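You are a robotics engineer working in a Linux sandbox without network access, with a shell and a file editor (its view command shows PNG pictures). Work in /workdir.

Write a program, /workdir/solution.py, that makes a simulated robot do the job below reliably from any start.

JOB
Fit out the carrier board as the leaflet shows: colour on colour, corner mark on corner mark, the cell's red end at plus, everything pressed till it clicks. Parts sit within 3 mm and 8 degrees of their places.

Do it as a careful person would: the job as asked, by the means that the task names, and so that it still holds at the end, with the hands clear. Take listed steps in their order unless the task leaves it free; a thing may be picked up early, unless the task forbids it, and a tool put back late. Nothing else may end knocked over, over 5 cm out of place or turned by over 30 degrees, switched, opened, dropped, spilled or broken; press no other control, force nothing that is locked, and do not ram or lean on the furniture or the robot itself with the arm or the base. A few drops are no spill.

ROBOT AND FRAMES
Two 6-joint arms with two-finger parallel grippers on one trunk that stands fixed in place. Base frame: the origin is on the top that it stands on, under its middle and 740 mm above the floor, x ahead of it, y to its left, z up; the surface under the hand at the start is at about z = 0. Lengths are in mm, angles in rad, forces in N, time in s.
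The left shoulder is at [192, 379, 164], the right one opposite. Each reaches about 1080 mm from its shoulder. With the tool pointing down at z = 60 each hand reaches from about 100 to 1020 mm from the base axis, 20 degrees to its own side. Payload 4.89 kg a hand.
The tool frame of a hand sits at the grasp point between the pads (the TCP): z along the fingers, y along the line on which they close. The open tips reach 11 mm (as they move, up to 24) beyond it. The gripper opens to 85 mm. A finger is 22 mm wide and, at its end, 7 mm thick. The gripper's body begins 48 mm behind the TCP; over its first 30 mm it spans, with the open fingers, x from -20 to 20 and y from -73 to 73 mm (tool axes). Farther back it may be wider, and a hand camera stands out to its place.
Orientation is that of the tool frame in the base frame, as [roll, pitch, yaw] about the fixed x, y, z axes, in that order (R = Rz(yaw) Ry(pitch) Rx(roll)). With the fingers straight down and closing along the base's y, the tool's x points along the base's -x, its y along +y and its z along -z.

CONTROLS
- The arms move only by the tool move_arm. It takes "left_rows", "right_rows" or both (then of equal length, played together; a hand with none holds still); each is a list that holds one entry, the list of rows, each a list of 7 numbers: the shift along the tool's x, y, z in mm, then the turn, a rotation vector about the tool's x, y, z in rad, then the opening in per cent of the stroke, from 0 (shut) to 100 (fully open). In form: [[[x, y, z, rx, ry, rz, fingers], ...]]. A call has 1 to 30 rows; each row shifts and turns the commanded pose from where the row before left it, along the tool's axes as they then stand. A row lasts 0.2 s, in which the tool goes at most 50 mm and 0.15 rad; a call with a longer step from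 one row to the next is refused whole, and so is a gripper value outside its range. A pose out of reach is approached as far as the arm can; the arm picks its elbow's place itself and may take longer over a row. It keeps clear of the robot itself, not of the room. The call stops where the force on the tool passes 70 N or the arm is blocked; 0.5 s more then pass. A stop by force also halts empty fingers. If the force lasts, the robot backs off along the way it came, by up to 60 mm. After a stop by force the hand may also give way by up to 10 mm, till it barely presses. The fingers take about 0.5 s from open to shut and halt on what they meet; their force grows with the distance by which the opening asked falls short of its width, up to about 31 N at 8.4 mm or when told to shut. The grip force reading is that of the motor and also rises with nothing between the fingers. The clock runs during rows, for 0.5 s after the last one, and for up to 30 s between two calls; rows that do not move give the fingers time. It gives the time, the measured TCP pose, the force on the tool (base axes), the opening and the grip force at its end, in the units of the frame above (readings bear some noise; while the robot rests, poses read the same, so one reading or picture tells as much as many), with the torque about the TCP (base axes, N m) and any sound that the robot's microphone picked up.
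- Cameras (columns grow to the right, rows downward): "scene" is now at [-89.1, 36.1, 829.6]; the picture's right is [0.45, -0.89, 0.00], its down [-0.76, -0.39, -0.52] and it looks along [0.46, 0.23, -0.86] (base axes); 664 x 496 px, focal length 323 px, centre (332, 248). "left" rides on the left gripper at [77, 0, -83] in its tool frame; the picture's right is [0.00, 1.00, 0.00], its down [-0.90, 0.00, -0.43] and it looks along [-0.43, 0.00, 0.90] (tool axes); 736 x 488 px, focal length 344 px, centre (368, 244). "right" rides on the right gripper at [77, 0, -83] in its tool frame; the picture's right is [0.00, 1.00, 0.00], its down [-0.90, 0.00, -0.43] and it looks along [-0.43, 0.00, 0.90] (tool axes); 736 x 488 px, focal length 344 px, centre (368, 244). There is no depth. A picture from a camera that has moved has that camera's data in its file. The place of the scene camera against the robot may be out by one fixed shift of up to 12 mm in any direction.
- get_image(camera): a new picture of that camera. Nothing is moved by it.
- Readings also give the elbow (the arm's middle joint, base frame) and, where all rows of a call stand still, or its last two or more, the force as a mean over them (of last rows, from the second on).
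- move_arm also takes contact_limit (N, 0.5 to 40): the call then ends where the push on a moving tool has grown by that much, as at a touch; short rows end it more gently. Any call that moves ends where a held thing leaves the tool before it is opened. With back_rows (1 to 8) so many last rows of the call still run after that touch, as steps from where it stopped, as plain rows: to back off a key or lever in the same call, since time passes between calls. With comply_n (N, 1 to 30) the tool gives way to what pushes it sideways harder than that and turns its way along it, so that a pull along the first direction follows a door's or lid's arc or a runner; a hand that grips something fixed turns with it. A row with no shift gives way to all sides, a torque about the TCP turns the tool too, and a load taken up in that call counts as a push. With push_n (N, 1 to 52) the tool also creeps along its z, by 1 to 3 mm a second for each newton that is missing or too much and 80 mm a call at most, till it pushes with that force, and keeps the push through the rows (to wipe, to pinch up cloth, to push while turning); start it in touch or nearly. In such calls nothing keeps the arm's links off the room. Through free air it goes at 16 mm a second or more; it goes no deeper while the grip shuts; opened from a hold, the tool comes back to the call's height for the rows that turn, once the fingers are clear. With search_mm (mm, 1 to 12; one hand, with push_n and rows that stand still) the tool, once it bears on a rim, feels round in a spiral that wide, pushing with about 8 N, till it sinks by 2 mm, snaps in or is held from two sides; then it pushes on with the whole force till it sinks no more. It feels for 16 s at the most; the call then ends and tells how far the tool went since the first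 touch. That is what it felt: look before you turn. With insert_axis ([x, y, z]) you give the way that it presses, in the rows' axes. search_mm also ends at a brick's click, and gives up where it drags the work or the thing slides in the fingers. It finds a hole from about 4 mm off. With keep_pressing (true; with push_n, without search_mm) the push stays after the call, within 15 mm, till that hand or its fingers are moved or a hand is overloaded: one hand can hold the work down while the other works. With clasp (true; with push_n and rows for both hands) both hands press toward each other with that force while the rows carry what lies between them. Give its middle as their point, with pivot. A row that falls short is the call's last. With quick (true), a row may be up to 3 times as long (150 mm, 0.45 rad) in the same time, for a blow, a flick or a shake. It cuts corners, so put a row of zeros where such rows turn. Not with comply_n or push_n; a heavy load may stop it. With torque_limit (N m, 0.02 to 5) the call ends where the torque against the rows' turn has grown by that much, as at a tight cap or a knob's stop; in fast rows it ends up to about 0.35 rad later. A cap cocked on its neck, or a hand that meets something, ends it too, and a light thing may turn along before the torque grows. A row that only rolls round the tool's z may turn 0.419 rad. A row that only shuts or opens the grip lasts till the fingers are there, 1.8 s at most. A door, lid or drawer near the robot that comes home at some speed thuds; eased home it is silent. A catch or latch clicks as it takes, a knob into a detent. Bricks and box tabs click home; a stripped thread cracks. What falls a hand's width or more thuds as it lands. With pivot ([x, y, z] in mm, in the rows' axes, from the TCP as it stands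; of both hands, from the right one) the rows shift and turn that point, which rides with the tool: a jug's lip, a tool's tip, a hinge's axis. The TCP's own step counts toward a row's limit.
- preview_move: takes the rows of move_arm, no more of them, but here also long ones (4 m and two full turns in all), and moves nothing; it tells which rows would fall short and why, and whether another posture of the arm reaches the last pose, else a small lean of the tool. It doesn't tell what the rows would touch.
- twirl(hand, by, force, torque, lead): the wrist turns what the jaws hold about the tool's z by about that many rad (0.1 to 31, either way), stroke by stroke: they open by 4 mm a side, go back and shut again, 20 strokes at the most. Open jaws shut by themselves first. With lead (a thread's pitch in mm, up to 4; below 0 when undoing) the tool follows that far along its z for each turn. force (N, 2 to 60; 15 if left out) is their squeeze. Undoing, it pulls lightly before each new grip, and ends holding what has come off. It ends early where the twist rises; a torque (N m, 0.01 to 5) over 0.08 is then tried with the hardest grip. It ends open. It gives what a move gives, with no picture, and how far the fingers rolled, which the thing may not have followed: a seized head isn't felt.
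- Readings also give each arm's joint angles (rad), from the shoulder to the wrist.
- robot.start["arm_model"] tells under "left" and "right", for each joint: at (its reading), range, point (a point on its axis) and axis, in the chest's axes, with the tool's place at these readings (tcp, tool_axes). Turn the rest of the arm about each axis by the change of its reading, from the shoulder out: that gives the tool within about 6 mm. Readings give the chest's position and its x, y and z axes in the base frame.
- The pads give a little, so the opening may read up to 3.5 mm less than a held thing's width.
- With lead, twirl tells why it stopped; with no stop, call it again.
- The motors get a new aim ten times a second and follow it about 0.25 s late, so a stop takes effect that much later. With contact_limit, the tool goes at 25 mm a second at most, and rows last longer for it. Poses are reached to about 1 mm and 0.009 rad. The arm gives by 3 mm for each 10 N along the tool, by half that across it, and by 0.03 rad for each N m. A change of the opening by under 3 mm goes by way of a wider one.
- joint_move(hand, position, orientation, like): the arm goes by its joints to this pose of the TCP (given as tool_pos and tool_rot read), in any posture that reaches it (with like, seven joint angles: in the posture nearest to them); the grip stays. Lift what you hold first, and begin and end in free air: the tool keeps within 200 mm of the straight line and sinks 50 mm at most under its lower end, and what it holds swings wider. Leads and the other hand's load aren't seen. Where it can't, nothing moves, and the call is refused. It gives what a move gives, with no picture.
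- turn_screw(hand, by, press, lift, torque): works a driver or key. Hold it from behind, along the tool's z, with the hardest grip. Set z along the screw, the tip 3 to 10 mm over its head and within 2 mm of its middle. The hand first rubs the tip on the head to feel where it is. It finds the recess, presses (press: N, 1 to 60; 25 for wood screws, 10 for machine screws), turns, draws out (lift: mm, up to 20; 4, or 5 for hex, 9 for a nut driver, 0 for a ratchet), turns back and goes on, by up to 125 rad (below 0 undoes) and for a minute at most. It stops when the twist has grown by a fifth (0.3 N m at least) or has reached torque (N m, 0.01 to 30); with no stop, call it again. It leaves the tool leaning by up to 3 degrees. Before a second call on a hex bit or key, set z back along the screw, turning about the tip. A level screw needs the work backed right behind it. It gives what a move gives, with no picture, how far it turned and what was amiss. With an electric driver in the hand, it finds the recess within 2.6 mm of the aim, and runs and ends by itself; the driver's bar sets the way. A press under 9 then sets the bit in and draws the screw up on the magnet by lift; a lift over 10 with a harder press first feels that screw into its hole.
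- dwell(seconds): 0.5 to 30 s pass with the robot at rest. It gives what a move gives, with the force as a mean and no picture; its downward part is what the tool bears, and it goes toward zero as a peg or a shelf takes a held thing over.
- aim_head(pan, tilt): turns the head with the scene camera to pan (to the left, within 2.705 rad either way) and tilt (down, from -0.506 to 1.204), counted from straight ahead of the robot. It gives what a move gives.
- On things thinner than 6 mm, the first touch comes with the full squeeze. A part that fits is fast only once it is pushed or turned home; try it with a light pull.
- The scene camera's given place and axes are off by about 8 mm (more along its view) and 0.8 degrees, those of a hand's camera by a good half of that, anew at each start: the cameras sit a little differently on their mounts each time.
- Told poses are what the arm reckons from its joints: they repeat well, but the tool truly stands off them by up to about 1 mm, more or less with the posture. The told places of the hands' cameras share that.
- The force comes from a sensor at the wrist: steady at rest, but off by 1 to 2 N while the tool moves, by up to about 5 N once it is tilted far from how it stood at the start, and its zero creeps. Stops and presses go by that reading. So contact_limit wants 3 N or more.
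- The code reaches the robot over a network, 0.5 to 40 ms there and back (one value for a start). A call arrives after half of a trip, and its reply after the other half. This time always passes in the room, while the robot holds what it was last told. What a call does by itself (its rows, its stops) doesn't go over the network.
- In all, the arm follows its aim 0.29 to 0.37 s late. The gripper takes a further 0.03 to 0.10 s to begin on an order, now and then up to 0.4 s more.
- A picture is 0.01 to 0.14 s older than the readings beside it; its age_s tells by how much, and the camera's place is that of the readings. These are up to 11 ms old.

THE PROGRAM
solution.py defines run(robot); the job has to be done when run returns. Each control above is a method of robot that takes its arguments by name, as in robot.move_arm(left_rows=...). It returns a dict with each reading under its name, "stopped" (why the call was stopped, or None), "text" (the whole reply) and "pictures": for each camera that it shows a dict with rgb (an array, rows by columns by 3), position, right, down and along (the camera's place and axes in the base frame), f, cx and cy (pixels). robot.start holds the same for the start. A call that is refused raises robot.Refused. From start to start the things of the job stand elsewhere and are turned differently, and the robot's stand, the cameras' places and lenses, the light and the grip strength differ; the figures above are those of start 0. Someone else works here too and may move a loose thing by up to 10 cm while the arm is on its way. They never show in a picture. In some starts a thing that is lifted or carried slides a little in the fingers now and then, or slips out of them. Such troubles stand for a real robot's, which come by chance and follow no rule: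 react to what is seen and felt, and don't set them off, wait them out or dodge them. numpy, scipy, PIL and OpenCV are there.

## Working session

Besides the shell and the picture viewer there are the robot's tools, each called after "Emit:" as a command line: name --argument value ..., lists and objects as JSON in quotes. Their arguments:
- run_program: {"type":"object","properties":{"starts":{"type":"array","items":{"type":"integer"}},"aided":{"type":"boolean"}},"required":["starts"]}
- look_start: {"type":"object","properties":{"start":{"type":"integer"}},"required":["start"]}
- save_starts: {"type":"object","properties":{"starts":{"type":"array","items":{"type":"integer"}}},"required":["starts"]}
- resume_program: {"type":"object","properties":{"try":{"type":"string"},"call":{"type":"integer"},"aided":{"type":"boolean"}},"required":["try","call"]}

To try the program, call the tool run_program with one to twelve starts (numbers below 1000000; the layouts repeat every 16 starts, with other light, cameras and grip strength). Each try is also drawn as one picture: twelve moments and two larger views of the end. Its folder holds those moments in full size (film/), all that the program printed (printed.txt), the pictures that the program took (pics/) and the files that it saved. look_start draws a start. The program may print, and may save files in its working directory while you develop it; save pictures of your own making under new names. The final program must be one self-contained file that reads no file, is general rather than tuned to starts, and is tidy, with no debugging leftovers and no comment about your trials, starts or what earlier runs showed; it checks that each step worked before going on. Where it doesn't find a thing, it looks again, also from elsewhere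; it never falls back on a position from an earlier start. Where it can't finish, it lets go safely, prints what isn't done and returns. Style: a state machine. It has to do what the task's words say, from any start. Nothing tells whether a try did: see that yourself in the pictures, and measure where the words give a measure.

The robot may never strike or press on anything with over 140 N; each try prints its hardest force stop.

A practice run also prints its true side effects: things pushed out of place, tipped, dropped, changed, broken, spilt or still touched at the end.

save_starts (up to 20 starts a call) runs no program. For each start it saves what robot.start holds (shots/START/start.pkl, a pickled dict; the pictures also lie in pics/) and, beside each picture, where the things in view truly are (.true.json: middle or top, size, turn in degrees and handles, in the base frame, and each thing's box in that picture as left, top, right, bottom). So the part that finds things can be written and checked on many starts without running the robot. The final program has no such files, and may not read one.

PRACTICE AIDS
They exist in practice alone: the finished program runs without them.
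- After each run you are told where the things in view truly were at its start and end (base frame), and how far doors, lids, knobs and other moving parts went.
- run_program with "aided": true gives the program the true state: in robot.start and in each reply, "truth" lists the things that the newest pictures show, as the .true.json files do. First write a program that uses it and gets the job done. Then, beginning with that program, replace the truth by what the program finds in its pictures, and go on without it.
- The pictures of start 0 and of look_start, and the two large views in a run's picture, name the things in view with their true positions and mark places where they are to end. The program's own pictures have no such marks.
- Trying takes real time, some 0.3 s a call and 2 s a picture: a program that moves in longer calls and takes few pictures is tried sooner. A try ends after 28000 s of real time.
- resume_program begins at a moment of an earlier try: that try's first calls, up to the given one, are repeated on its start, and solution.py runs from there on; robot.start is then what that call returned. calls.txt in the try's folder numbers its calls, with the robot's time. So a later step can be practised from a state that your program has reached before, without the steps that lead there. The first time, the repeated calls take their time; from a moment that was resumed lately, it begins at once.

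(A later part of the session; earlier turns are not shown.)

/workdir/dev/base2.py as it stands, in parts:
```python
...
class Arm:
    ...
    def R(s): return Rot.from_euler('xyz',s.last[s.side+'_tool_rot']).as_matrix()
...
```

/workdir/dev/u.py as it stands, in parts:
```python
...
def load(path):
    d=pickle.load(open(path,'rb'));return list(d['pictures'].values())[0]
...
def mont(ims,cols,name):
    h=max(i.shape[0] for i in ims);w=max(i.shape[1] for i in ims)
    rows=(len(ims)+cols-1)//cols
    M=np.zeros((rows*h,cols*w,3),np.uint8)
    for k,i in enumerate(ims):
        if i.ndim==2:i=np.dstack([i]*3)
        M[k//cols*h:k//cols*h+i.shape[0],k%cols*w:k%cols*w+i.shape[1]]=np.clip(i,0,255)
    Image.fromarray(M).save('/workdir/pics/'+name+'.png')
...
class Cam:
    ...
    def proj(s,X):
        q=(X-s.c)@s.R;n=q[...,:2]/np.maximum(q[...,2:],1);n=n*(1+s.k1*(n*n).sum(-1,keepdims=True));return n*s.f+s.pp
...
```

View /workdir/pics/a.png

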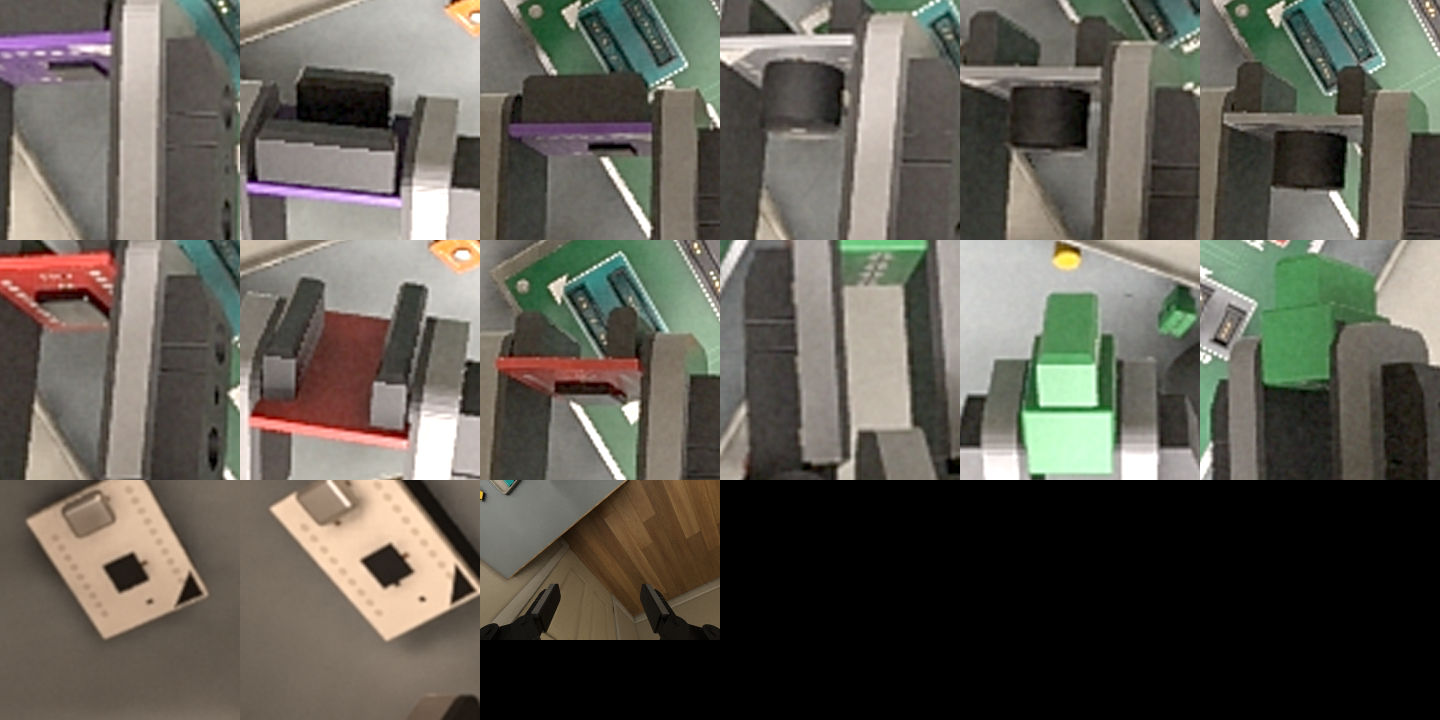

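```bash
cd /workdir && ls . dev runs && cat dev/u.py && cat dev/base2.py
```

```text
.:
dev
pics
runs
shots
solution.py
start0

dev:
base.py
base2.py
board_ortho.png
cal.py
cal14.pkl
cams14.pkl
o1.py
u.py

runs:
002_start1
003_start1
004_start14
006_start14
007_start1
007_start14
007_start2
007_start4
007_start5
007_start6
008_start14
009_start14
import numpy as np,pickle,cv2,json,glob,os
from PIL import Image
def load(path):
    d=pickle.load(open(path,'rb'));return list(d['pictures'].values())[0]
def loadpng(path):
    d=json.load(open(path[:-4]+'.json'));d={k:np.array(v) if isinstance(v,list) else v for k,v in d.items()}
    d['rgb']=np.array(Image.open(path).convert('RGB'));return d
def mont(ims,cols,name):
    h=max(i.shape[0] for i in ims);w=max(i.shape[1] for i in ims)
    rows=(len(ims)+cols-1)//cols
    M=np.zeros((rows*h,cols*w,3),np.uint8)
    for k,i in enumerate(ims):
        if i.ndim==2:i=np.dstack([i]*3)
        M[k//cols*h:k//cols*h+i.shape[0],k%cols*w:k%cols*w+i.shape[1]]=np.clip(i,0,255)
    Image.fromarray(M).save('/workdir/pics/'+name+'.png')
from scipy.spatial.transform import Rotation as Rot
from scipy.optimize import least_squares
class Cam:
    def __init__(s,p,m=np.zeros(6),df=0,k1=0,dc=(0,0)):
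        R=np.column_stack([p['right'],p['down'],p['along']]);R=Rot.from_matrix(R).as_matrix()
        s.c=np.array(p['position'])+R@m[:3];s.R=R@Rot.from_rotvec(m[3:6]).as_matrix();s.f=p['f']+df;s.k1=k1;s.pp=np.array([p['cx']-.5+dc[0],p['cy']-.5+dc[1]]);s.rgb=p['rgb']
    def proj(s,X):
        q=(X-s.c)@s.R;n=q[...,:2]/np.maximum(q[...,2:],1);n=n*(1+s.k1*(n*n).sum(-1,keepdims=True));return n*s.f+s.pp
    def ray(s,uv):
        n=(uv-s.pp)/s.f;n0=n
        for i in range(4): n=n0/(1+s.k1*(n*n).sum(-1,keepdims=True))
        return np.concatenate([n,np.ones(n.shape[:-1]+(1,))],-1)@s.R.T
    def hit(s,uv,z):
        d=s.ray(np.asarray(uv,float));return s.c+d*((z-s.c[2])/d[...,2:])
def Rz(a): return Rot.from_rotvec([0,0,a]).as_matrix()
def ortho(cam,c,yaw,w,h,res,R=None):
    x=(np.arange(int(w*res))+.5)/res-w/2;y=-((np.arange(int(h*res))+.5)/res-h/2)
    X,Y=np.meshgrid(x,y);P=np.dstack([X,Y,0*X])@(Rz(yaw) if R is None else R).T+c
    uv=cam.proj(P).astype(np.float32)
    return cv2.remap(cam.rgb,uv[...,0],uv[...,1],cv2.INTER_CUBIC),uv
import numpy as np, pickle, cv2
from scipy.spatial.transform import Rotation as Rot
pi=np.pi
def wrap(a): return (a+pi)%(2*pi)-pi
def down(yaw,tilt=0.0):
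    c,s=np.cos(yaw),np.sin(yaw)
    return np.array([[c,s,0],[s,-c,0],[0,0,-1.0]])@Rot.from_rotvec([0,tilt,0]).as_matrix()
def ext(w): return np.sqrt(57.15**2-(w/2-5)**2)-32.4
def odd(r): return [l for l in r['text'].split('\n') if not l.startswith(('left_','right_','chest','head','t:','left joints','right joints','stops so far'))]
class Arm:
    def __init__(s,robot,side):
        s.r=robot;s.side=side;s.last=robot.start;s.g=min(100,robot.start[side+'_grip_width']/.85);s.base=np.array([60,420 if side=='left' else -420])
    @property
    def p(s): return np.array(s.last[s.side+'_tool_pos'])
    @property
    def R(s): return Rot.from_euler('xyz',s.last[s.side+'_tool_rot']).as_matrix()
    @property
    def F(s): return np.array(s.last[s.side+'_force'])
    @property
    def w(s): return s.last[s.side+'_grip_width']
    def rows(s,rows,**kw):
        for i in range(0,len(rows),30):
            s.last=s.r.move_arm(**{s.side+'_rows':[[[float(v) for v in r]+[float(s.g)] for r in rows[i:i+30]]]},**kw)
            if odd(s.last): print('  !',s.last['t'],[l[:110] for l in odd(s.last)])
            if s.last['stopped']:break
        return s.last
    def rel(s,R,p):
        d=np.array(p[:2])-s.base;az=np.arctan2(d[1],d[0])+(.3 if s.side=='left' else -.3)
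        return az+pi+wrap(np.arctan2(R[1,0],R[0,0])-az-pi)
    def go(s,p=None,yaw=None,w=None,step=40,hold=1,tilt=0,**kw):
        p0,R0=s.p,s.R;y0=s.rel(R0,p0)
        p=p0 if p is None else np.array(p,float);y1=y0 if yaw is None else s.rel(down(yaw),p)
        if w is not None:s.g=w/.85
        n=int(max(1,np.ceil(np.linalg.norm(p-p0)/step),np.ceil(abs(y1-y0)/.14)))
        rows=[];Rc=R0
        for i in range(1,n+1):
            Rn=down(y0+(y1-y0)*i/n) if yaw is not None else Rc
            rows.append([*(Rc.T@(p-p0)/n),*Rot.from_matrix(Rc.T@Rn).as_rotvec()]);Rc=Rn
        return s.rows(rows+[[0]*6]*hold,**kw)
    def grip(s,w,n=3):
        s.g=w/.85;s.rows([[0]*6]*n)
    def dz(s,d,step=30,hold=0,**kw):
        n=int(np.ceil(abs(d)/step));return s.rows([[0,0,d/n,0,0,0]]*n+[[0]*6]*hold,**kw)
def shot(A,name):
    d=dict(A.r.get_image(camera=A.side));d['last']={k:v for k,v in A.last.items() if k!='pictures'}
    pickle.dump(d,open(name+'.pkl','wb'));return d
def Rz(a): return Rot.from_rotvec([0,0,a]).as_matrix()
def goR(s,p,R,hold=1):
    p0,R0=s.p,s.R;rv=Rot.from_matrix(R0.T@R).as_rotvec();p=np.array(p,float)
    n=int(max(1,np.ceil(np.linalg.norm(p-p0)/35),np.ceil(np.linalg.norm(rv)/.13)));rows=[];Rc=R0
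    for i in range(n):
        rows.append([*(Rc.T@(p-p0)/n),*(rv/n)]);Rc=Rc@Rot.from_rotvec(rv/n).as_matrix()
    return s.rows(rows+[[0]*6]*hold)
```

View /workdir/start0/pics/000_scene.png

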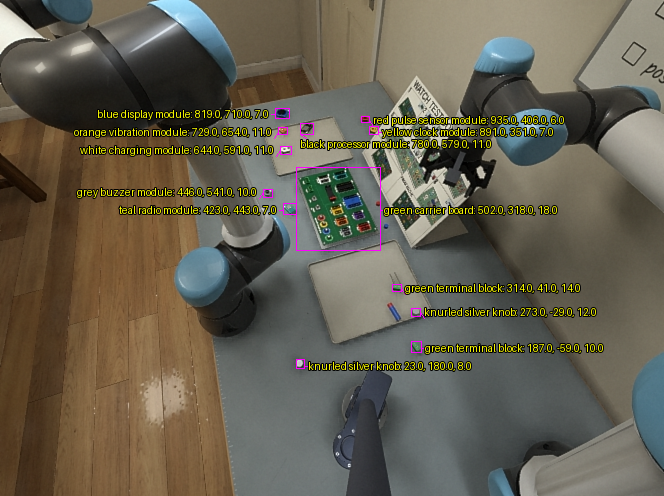

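View /workdir/dev/board_ortho.png

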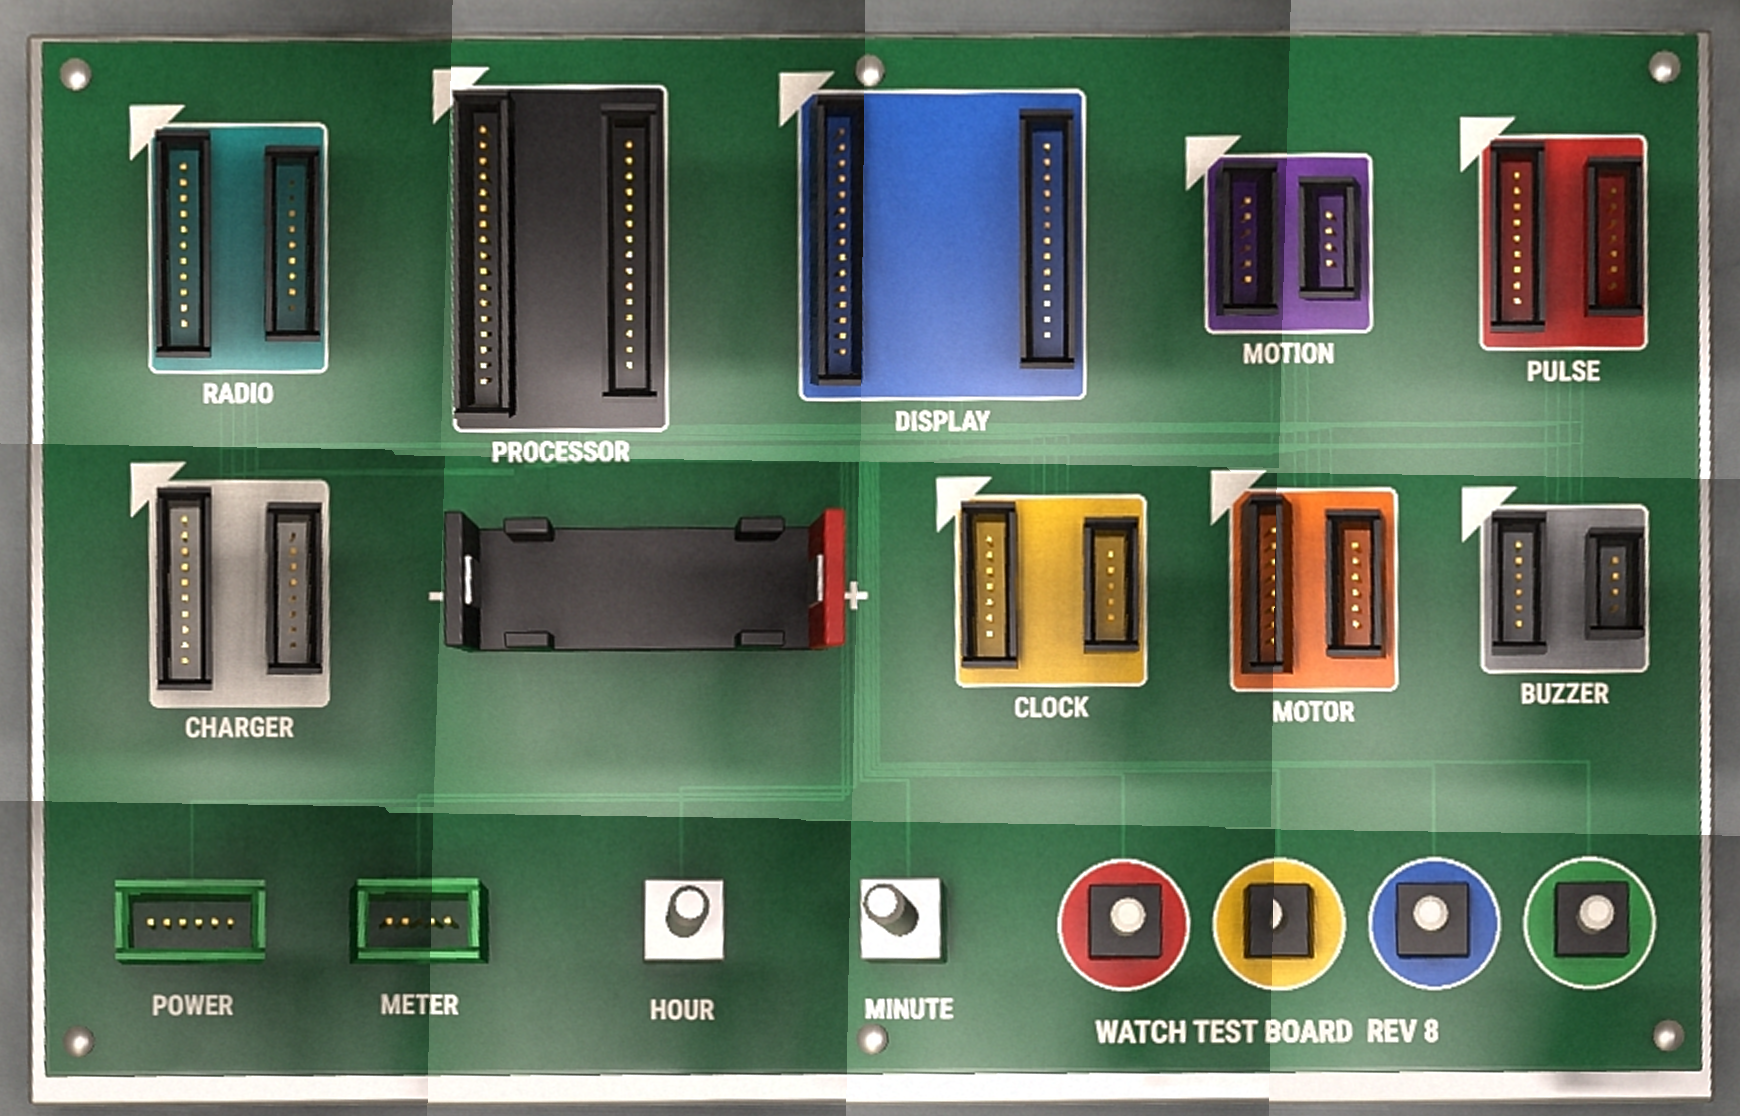

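```bash
cd /workdir && ls runs/004_start14 | tr '\n' ' ' && echo && ls runs/006_start14 | tr '\n' ' ' | cut -c1-900 && echo && ls runs/007_start1 | tr '\n' ' ' | cut -c1-600 && ls pics | tr '\n' ' ' && python -c "
import pickle
d=pickle.load(open('runs/004_start14/teal0.pkl','rb'))
print(d.keys()); print(d['truth'][:2]); print({k:v for k,v in list(d['pictures'].values())[0].items() if k!='rgb'})
d=pickle.load(open('shots/0/start.pkl','rb'));print(d.keys())
"
```

```text
bl0.pkl bl1.pkl bl2.pkl bl3.pkl bl4.pkl bl5.pkl bl6.pkl bl7.pkl bl8.pkl black0.pkl black1.pkl black2.pkl blue0.pkl blue1.pkl blue2.pkl br0.pkl br1.pkl br10.pkl br11.pkl br12.pkl br13.pkl br14.pkl br15.pkl br16.pkl br17.pkl br18.pkl br19.pkl br2.pkl br20.pkl br3.pkl br4.pkl br5.pkl br6.pkl br7.pkl br8.pkl br9.pkl calls.txt cell0.pkl cell1.pkl cell2.pkl film film.png gl0.pkl gl100.pkl gl20.pkl gl35.pkl gl50.pkl gl70.pkl gr0.pkl gr100.pkl gr20.pkl gr35.pkl gr50.pkl gr70.pkl grey0.pkl grey1.pkl grey2.pkl knob0.pkl knob1.pkl knob2.pkl leaf0.pkl leaf1.pkl orange0.pkl orange1.pkl orange2.pkl pics printed.txt purple0.pkl purple1.pkl purple2.pkl red0.pkl red1.pkl red2.pkl solution.py teal0.pkl teal1.pkl teal2.pkl term0.pkl term1.pkl term2.pkl yellow0.pkl yellow1.pkl yellow2.pkl 
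black-52_a.pkl black-52_b.pkl black-52_c.pkl black-52_d.pkl black-52_e.pkl black-52_f.pkl blue_but94_a.pkl blue_but94_b.pkl blue_but94_c.pkl blue_but94_d.pkl blue_but94_e.pkl blue_but94_f.pkl blue_d12_a.pkl blue_d12_b.pkl blue_d12_c.pkl blue_d12_d.pkl blue_d12_e.pkl blue_d12_f.pkl blue_l-38_a.pkl blue_l-38_b.pkl blue_l-38_c.pkl blue_l-38_d.pkl blue_l-38_e.pkl blue_l-38_f.pkl calls.txt film film.png green_t-114_a.pkl green_t-114_b.pkl green_t-114_c.pkl green_t-114_d.pkl green_t-114_e.pkl green_t-114_f.pkl knur-32_a.pkl knur-32_b.pkl knur-32_c.pkl knur-32_d.pkl knur-32_e.pkl knur-32_f.pkl pics printed.txt purple70_a.pkl purple70_b.pkl purple70_c.pkl purple70_d.pkl purple70_e.pkl purple70_f.pkl red_p116_a.pkl red_p116_b.pkl red_p116_c.pkl red_p116_d.pkl red_p116_e.pkl red_p116_f.pkl solution.py 

a.pkl c1.pkl c10.pkl c11.pkl c12.pkl c13.pkl c14.pkl c15.pkl c16.pkl c17.pkl c18.pkl c2.pkl c3.pkl c4.pkl c5.pkl c6.pkl c7.pkl c8.pkl c9.pkl calls.txt film film.png pics printed.txt solution.py 
a.png b.png c.png d.png m0.png m1.png m2.png m3.png dict_keys(['stopped', 'text', 'taken', 'truth', 'pictures', 'last'])
[{'name': 'green carrier board', 'centre': [287.0, 20.0, 18.0], 'size': [290.0, 186.0, 37.0], 'yaw': -89.0, 'tilt': 0, 'foot_top_z': [0.0, 37.0]}, {'name': 'teal radio module', 'centre': [367.0, 429.0, 11.0], 'size': [24.0, 36.0, 13.0], 'yaw': 174.0, 'tilt': 0, 'foot_top_z': [4.0, 17.0]}]
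{'position': array([360.6, 428. , 127.1]), 'right': array([-3.270e-02,  9.994e-01,  4.000e-04]), 'down': array([0.9031, 0.0294, 0.4284]), 'along': array([ 0.4281,  0.0143, -0.9036]), 'f': 343.8, 'cx': 368.0, 'cy': 244.0, 'age_s': 0.024}
dict_keys(['stopped', 'text', 't', 'left_tool_pos', 'left_tool_rot', 'left_force', 'left_ft_torque', 'left_grip_width', 'left_grip_force', 'left_joint angles', 'left_elbow', 'right_tool_pos', 'right_tool_rot', 'right_force', 'right_ft_torque', 'right_grip_width', 'right_grip_force', 'right_joint angles', 'right_elbow', 'chest position', 'chest axes', 'head pan, tilt', 'pictures', 'arm_model'])
```

```bash
cd /workdir && cat > dev/m1.py <<'E'
from u import *
ims=[]
for n in range(16):
    d=pickle.load(open(f'/workdir/shots/{n}/start.pkl','rb'))
    im=d['pictures']['scene']['rgb'].copy()
    im=cv2.resize(im,None,fx=.75,fy=.75,interpolation=cv2.INTER_AREA)
    cv2.putText(im,str(n),(5,25),0,1,(255,255,0),2);ims.append(im)
mont(ims,4,'lay16')
E
cd dev && python m1.py
```

```text
(no output)
```

View /workdir/pics/lay16.png

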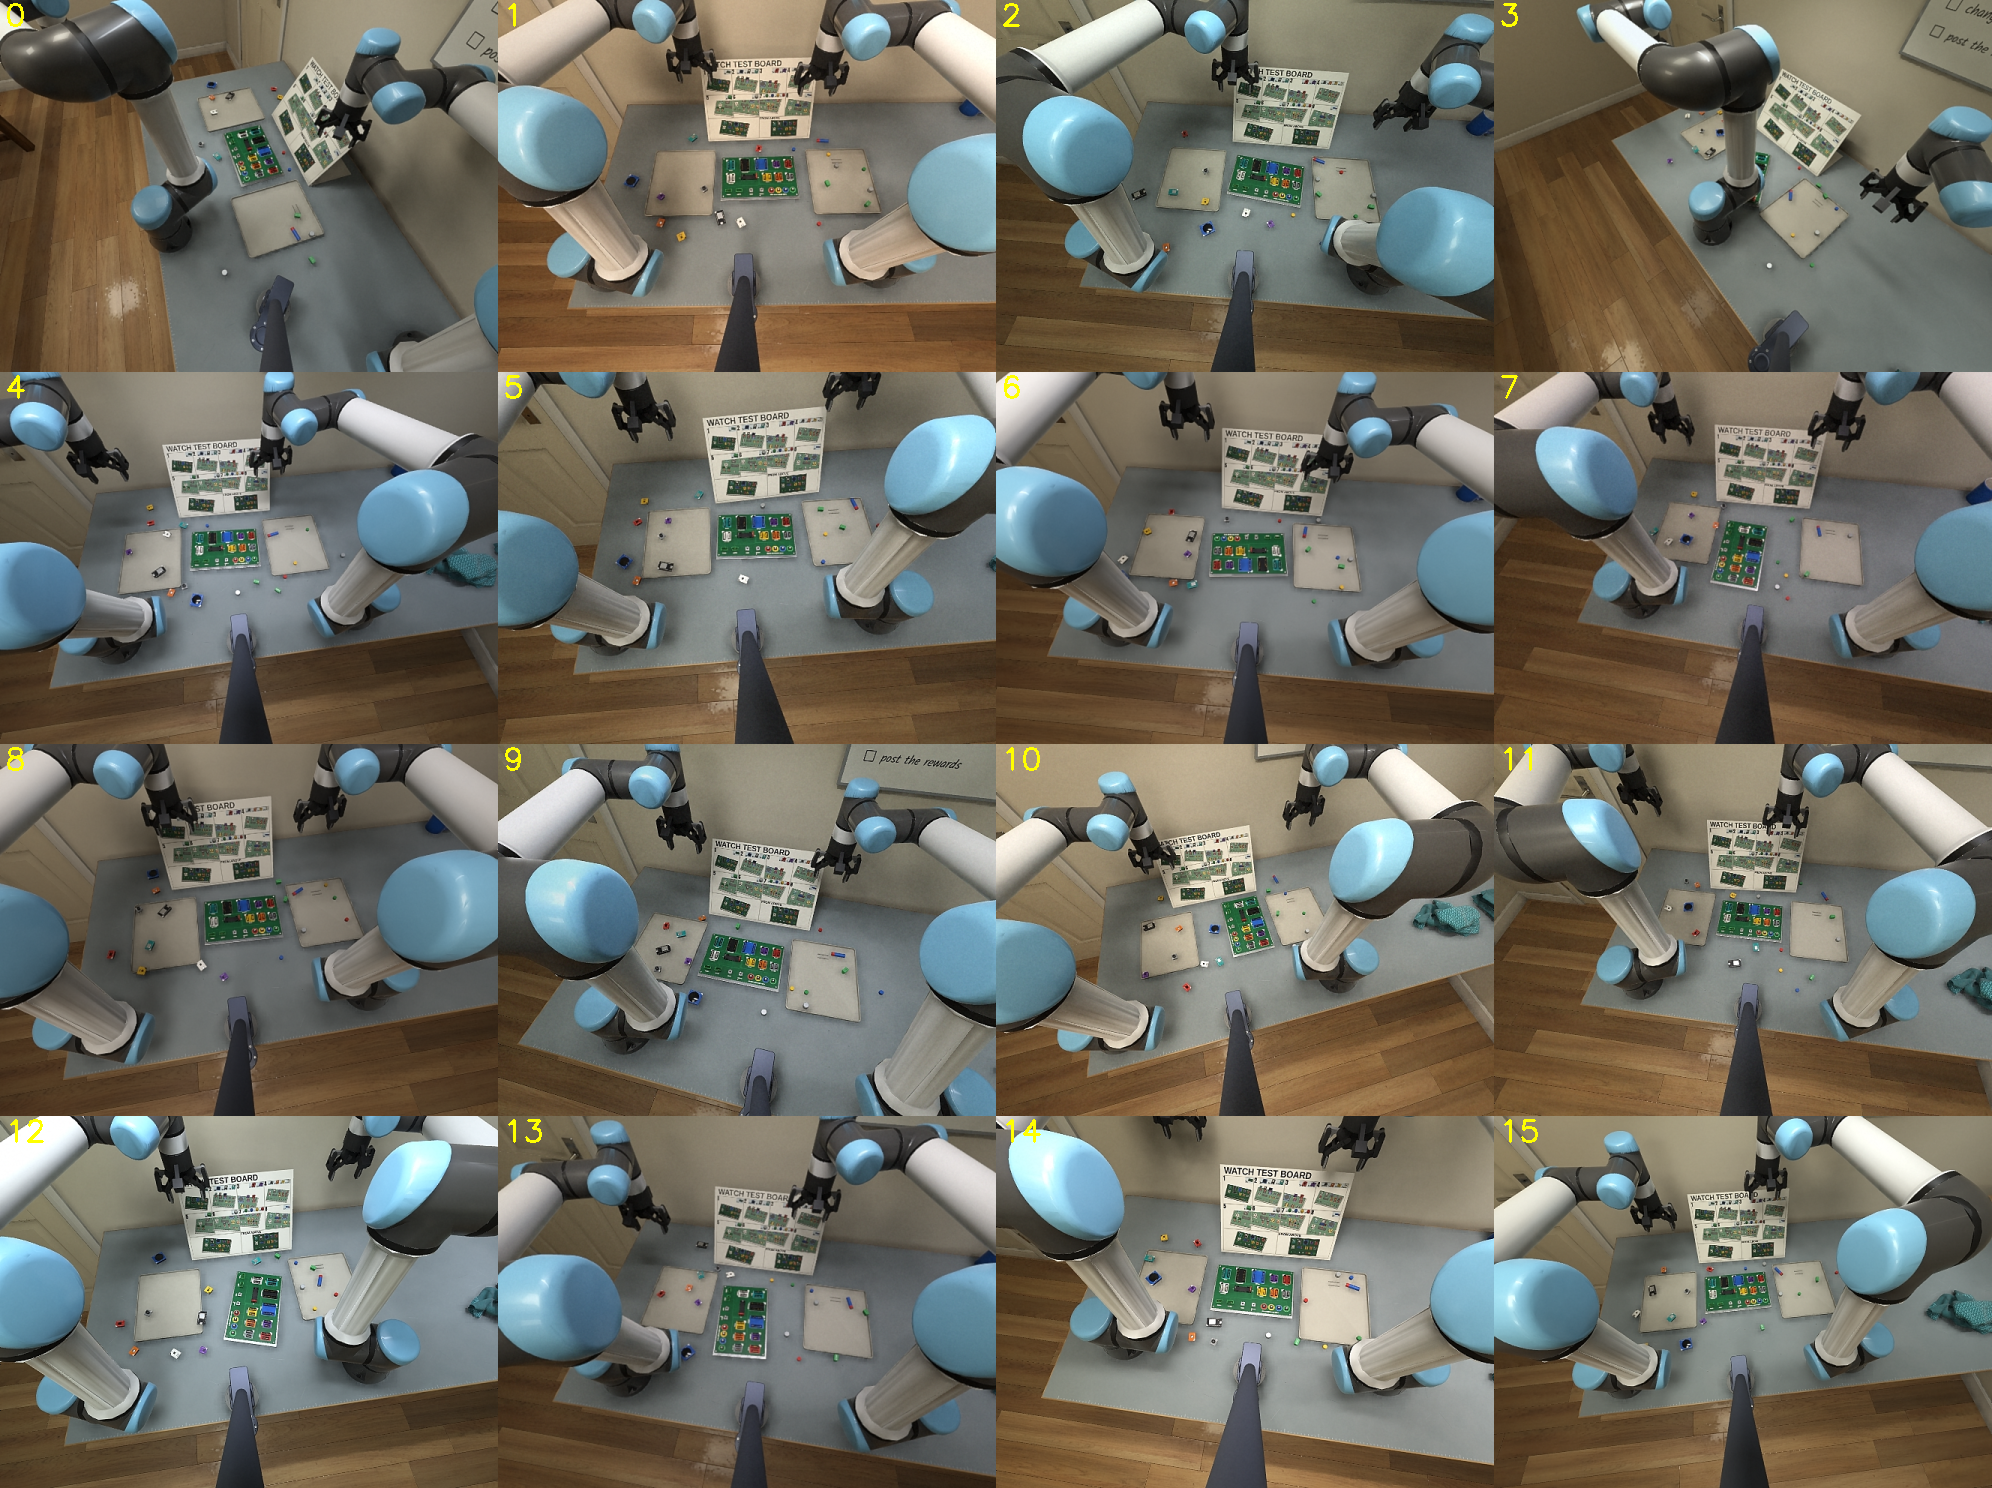

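```bash
cd /workdir && cat > dev/m2.py <<'E'
from u import *
x=pickle.load(open('cal14.pkl','rb'))[1]
ims=[]
for k,key in [('teal','teal'),('black','black'),('blue','blue d'),('purple','purple'),('red','red p'),('yellow','yellow cl'),('orange','orange'),('grey','grey'),('term','green t'),('knob','knur'),('cell','blue l')]:
  for j in (0,1):
    d=pickle.load(open(f'../runs/004_start14/{k}{j}.pkl','rb'))
    side=list(d['pictures'])[0];c=Cam(d['pictures'][side],x[:6] if side=='right' else x[6:12])
    ts=[t for t in d['truth'] if t['name'].startswith(key)]
    if not ts: continue
    t=min(ts,key=lambda t:np.linalg.norm(c.proj(np.array(t['centre']))-[368,200]))
    uv=c.proj(np.array(t['centre']));r=max(t['size'])*.75*c.f/((np.array(t['centre'])-c.c)@c.R[:,2])
    s=330/(2*r);M=np.array([[s,0,165-s*uv[0]],[0,s,165-s*uv[1]]])
    ims.append(cv2.warpAffine(c.rgb,M,(330,330),flags=cv2.INTER_CUBIC))
for n in ('p019','p020'):
    d=pickle.load(open(f'../runs/003_start1/{n}.pkl','rb'));c=Cam(list(d['pictures'].values())[0])
    P=np.array([202,10,7.]);uv=c.proj(P);r=32*.8*c.f/((P-c.c)@c.R[:,2]);s=330/(2*r);M=np.array([[s,0,165-s*uv[0]],[0,s,165-s*uv[1]]])
    ims.append(cv2.warpAffine(c.rgb,M,(330,330),flags=cv2.INTER_CUBIC))
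mont(ims,6,'a')
E
cd dev && python m2.py
```

```text
(no output)
```

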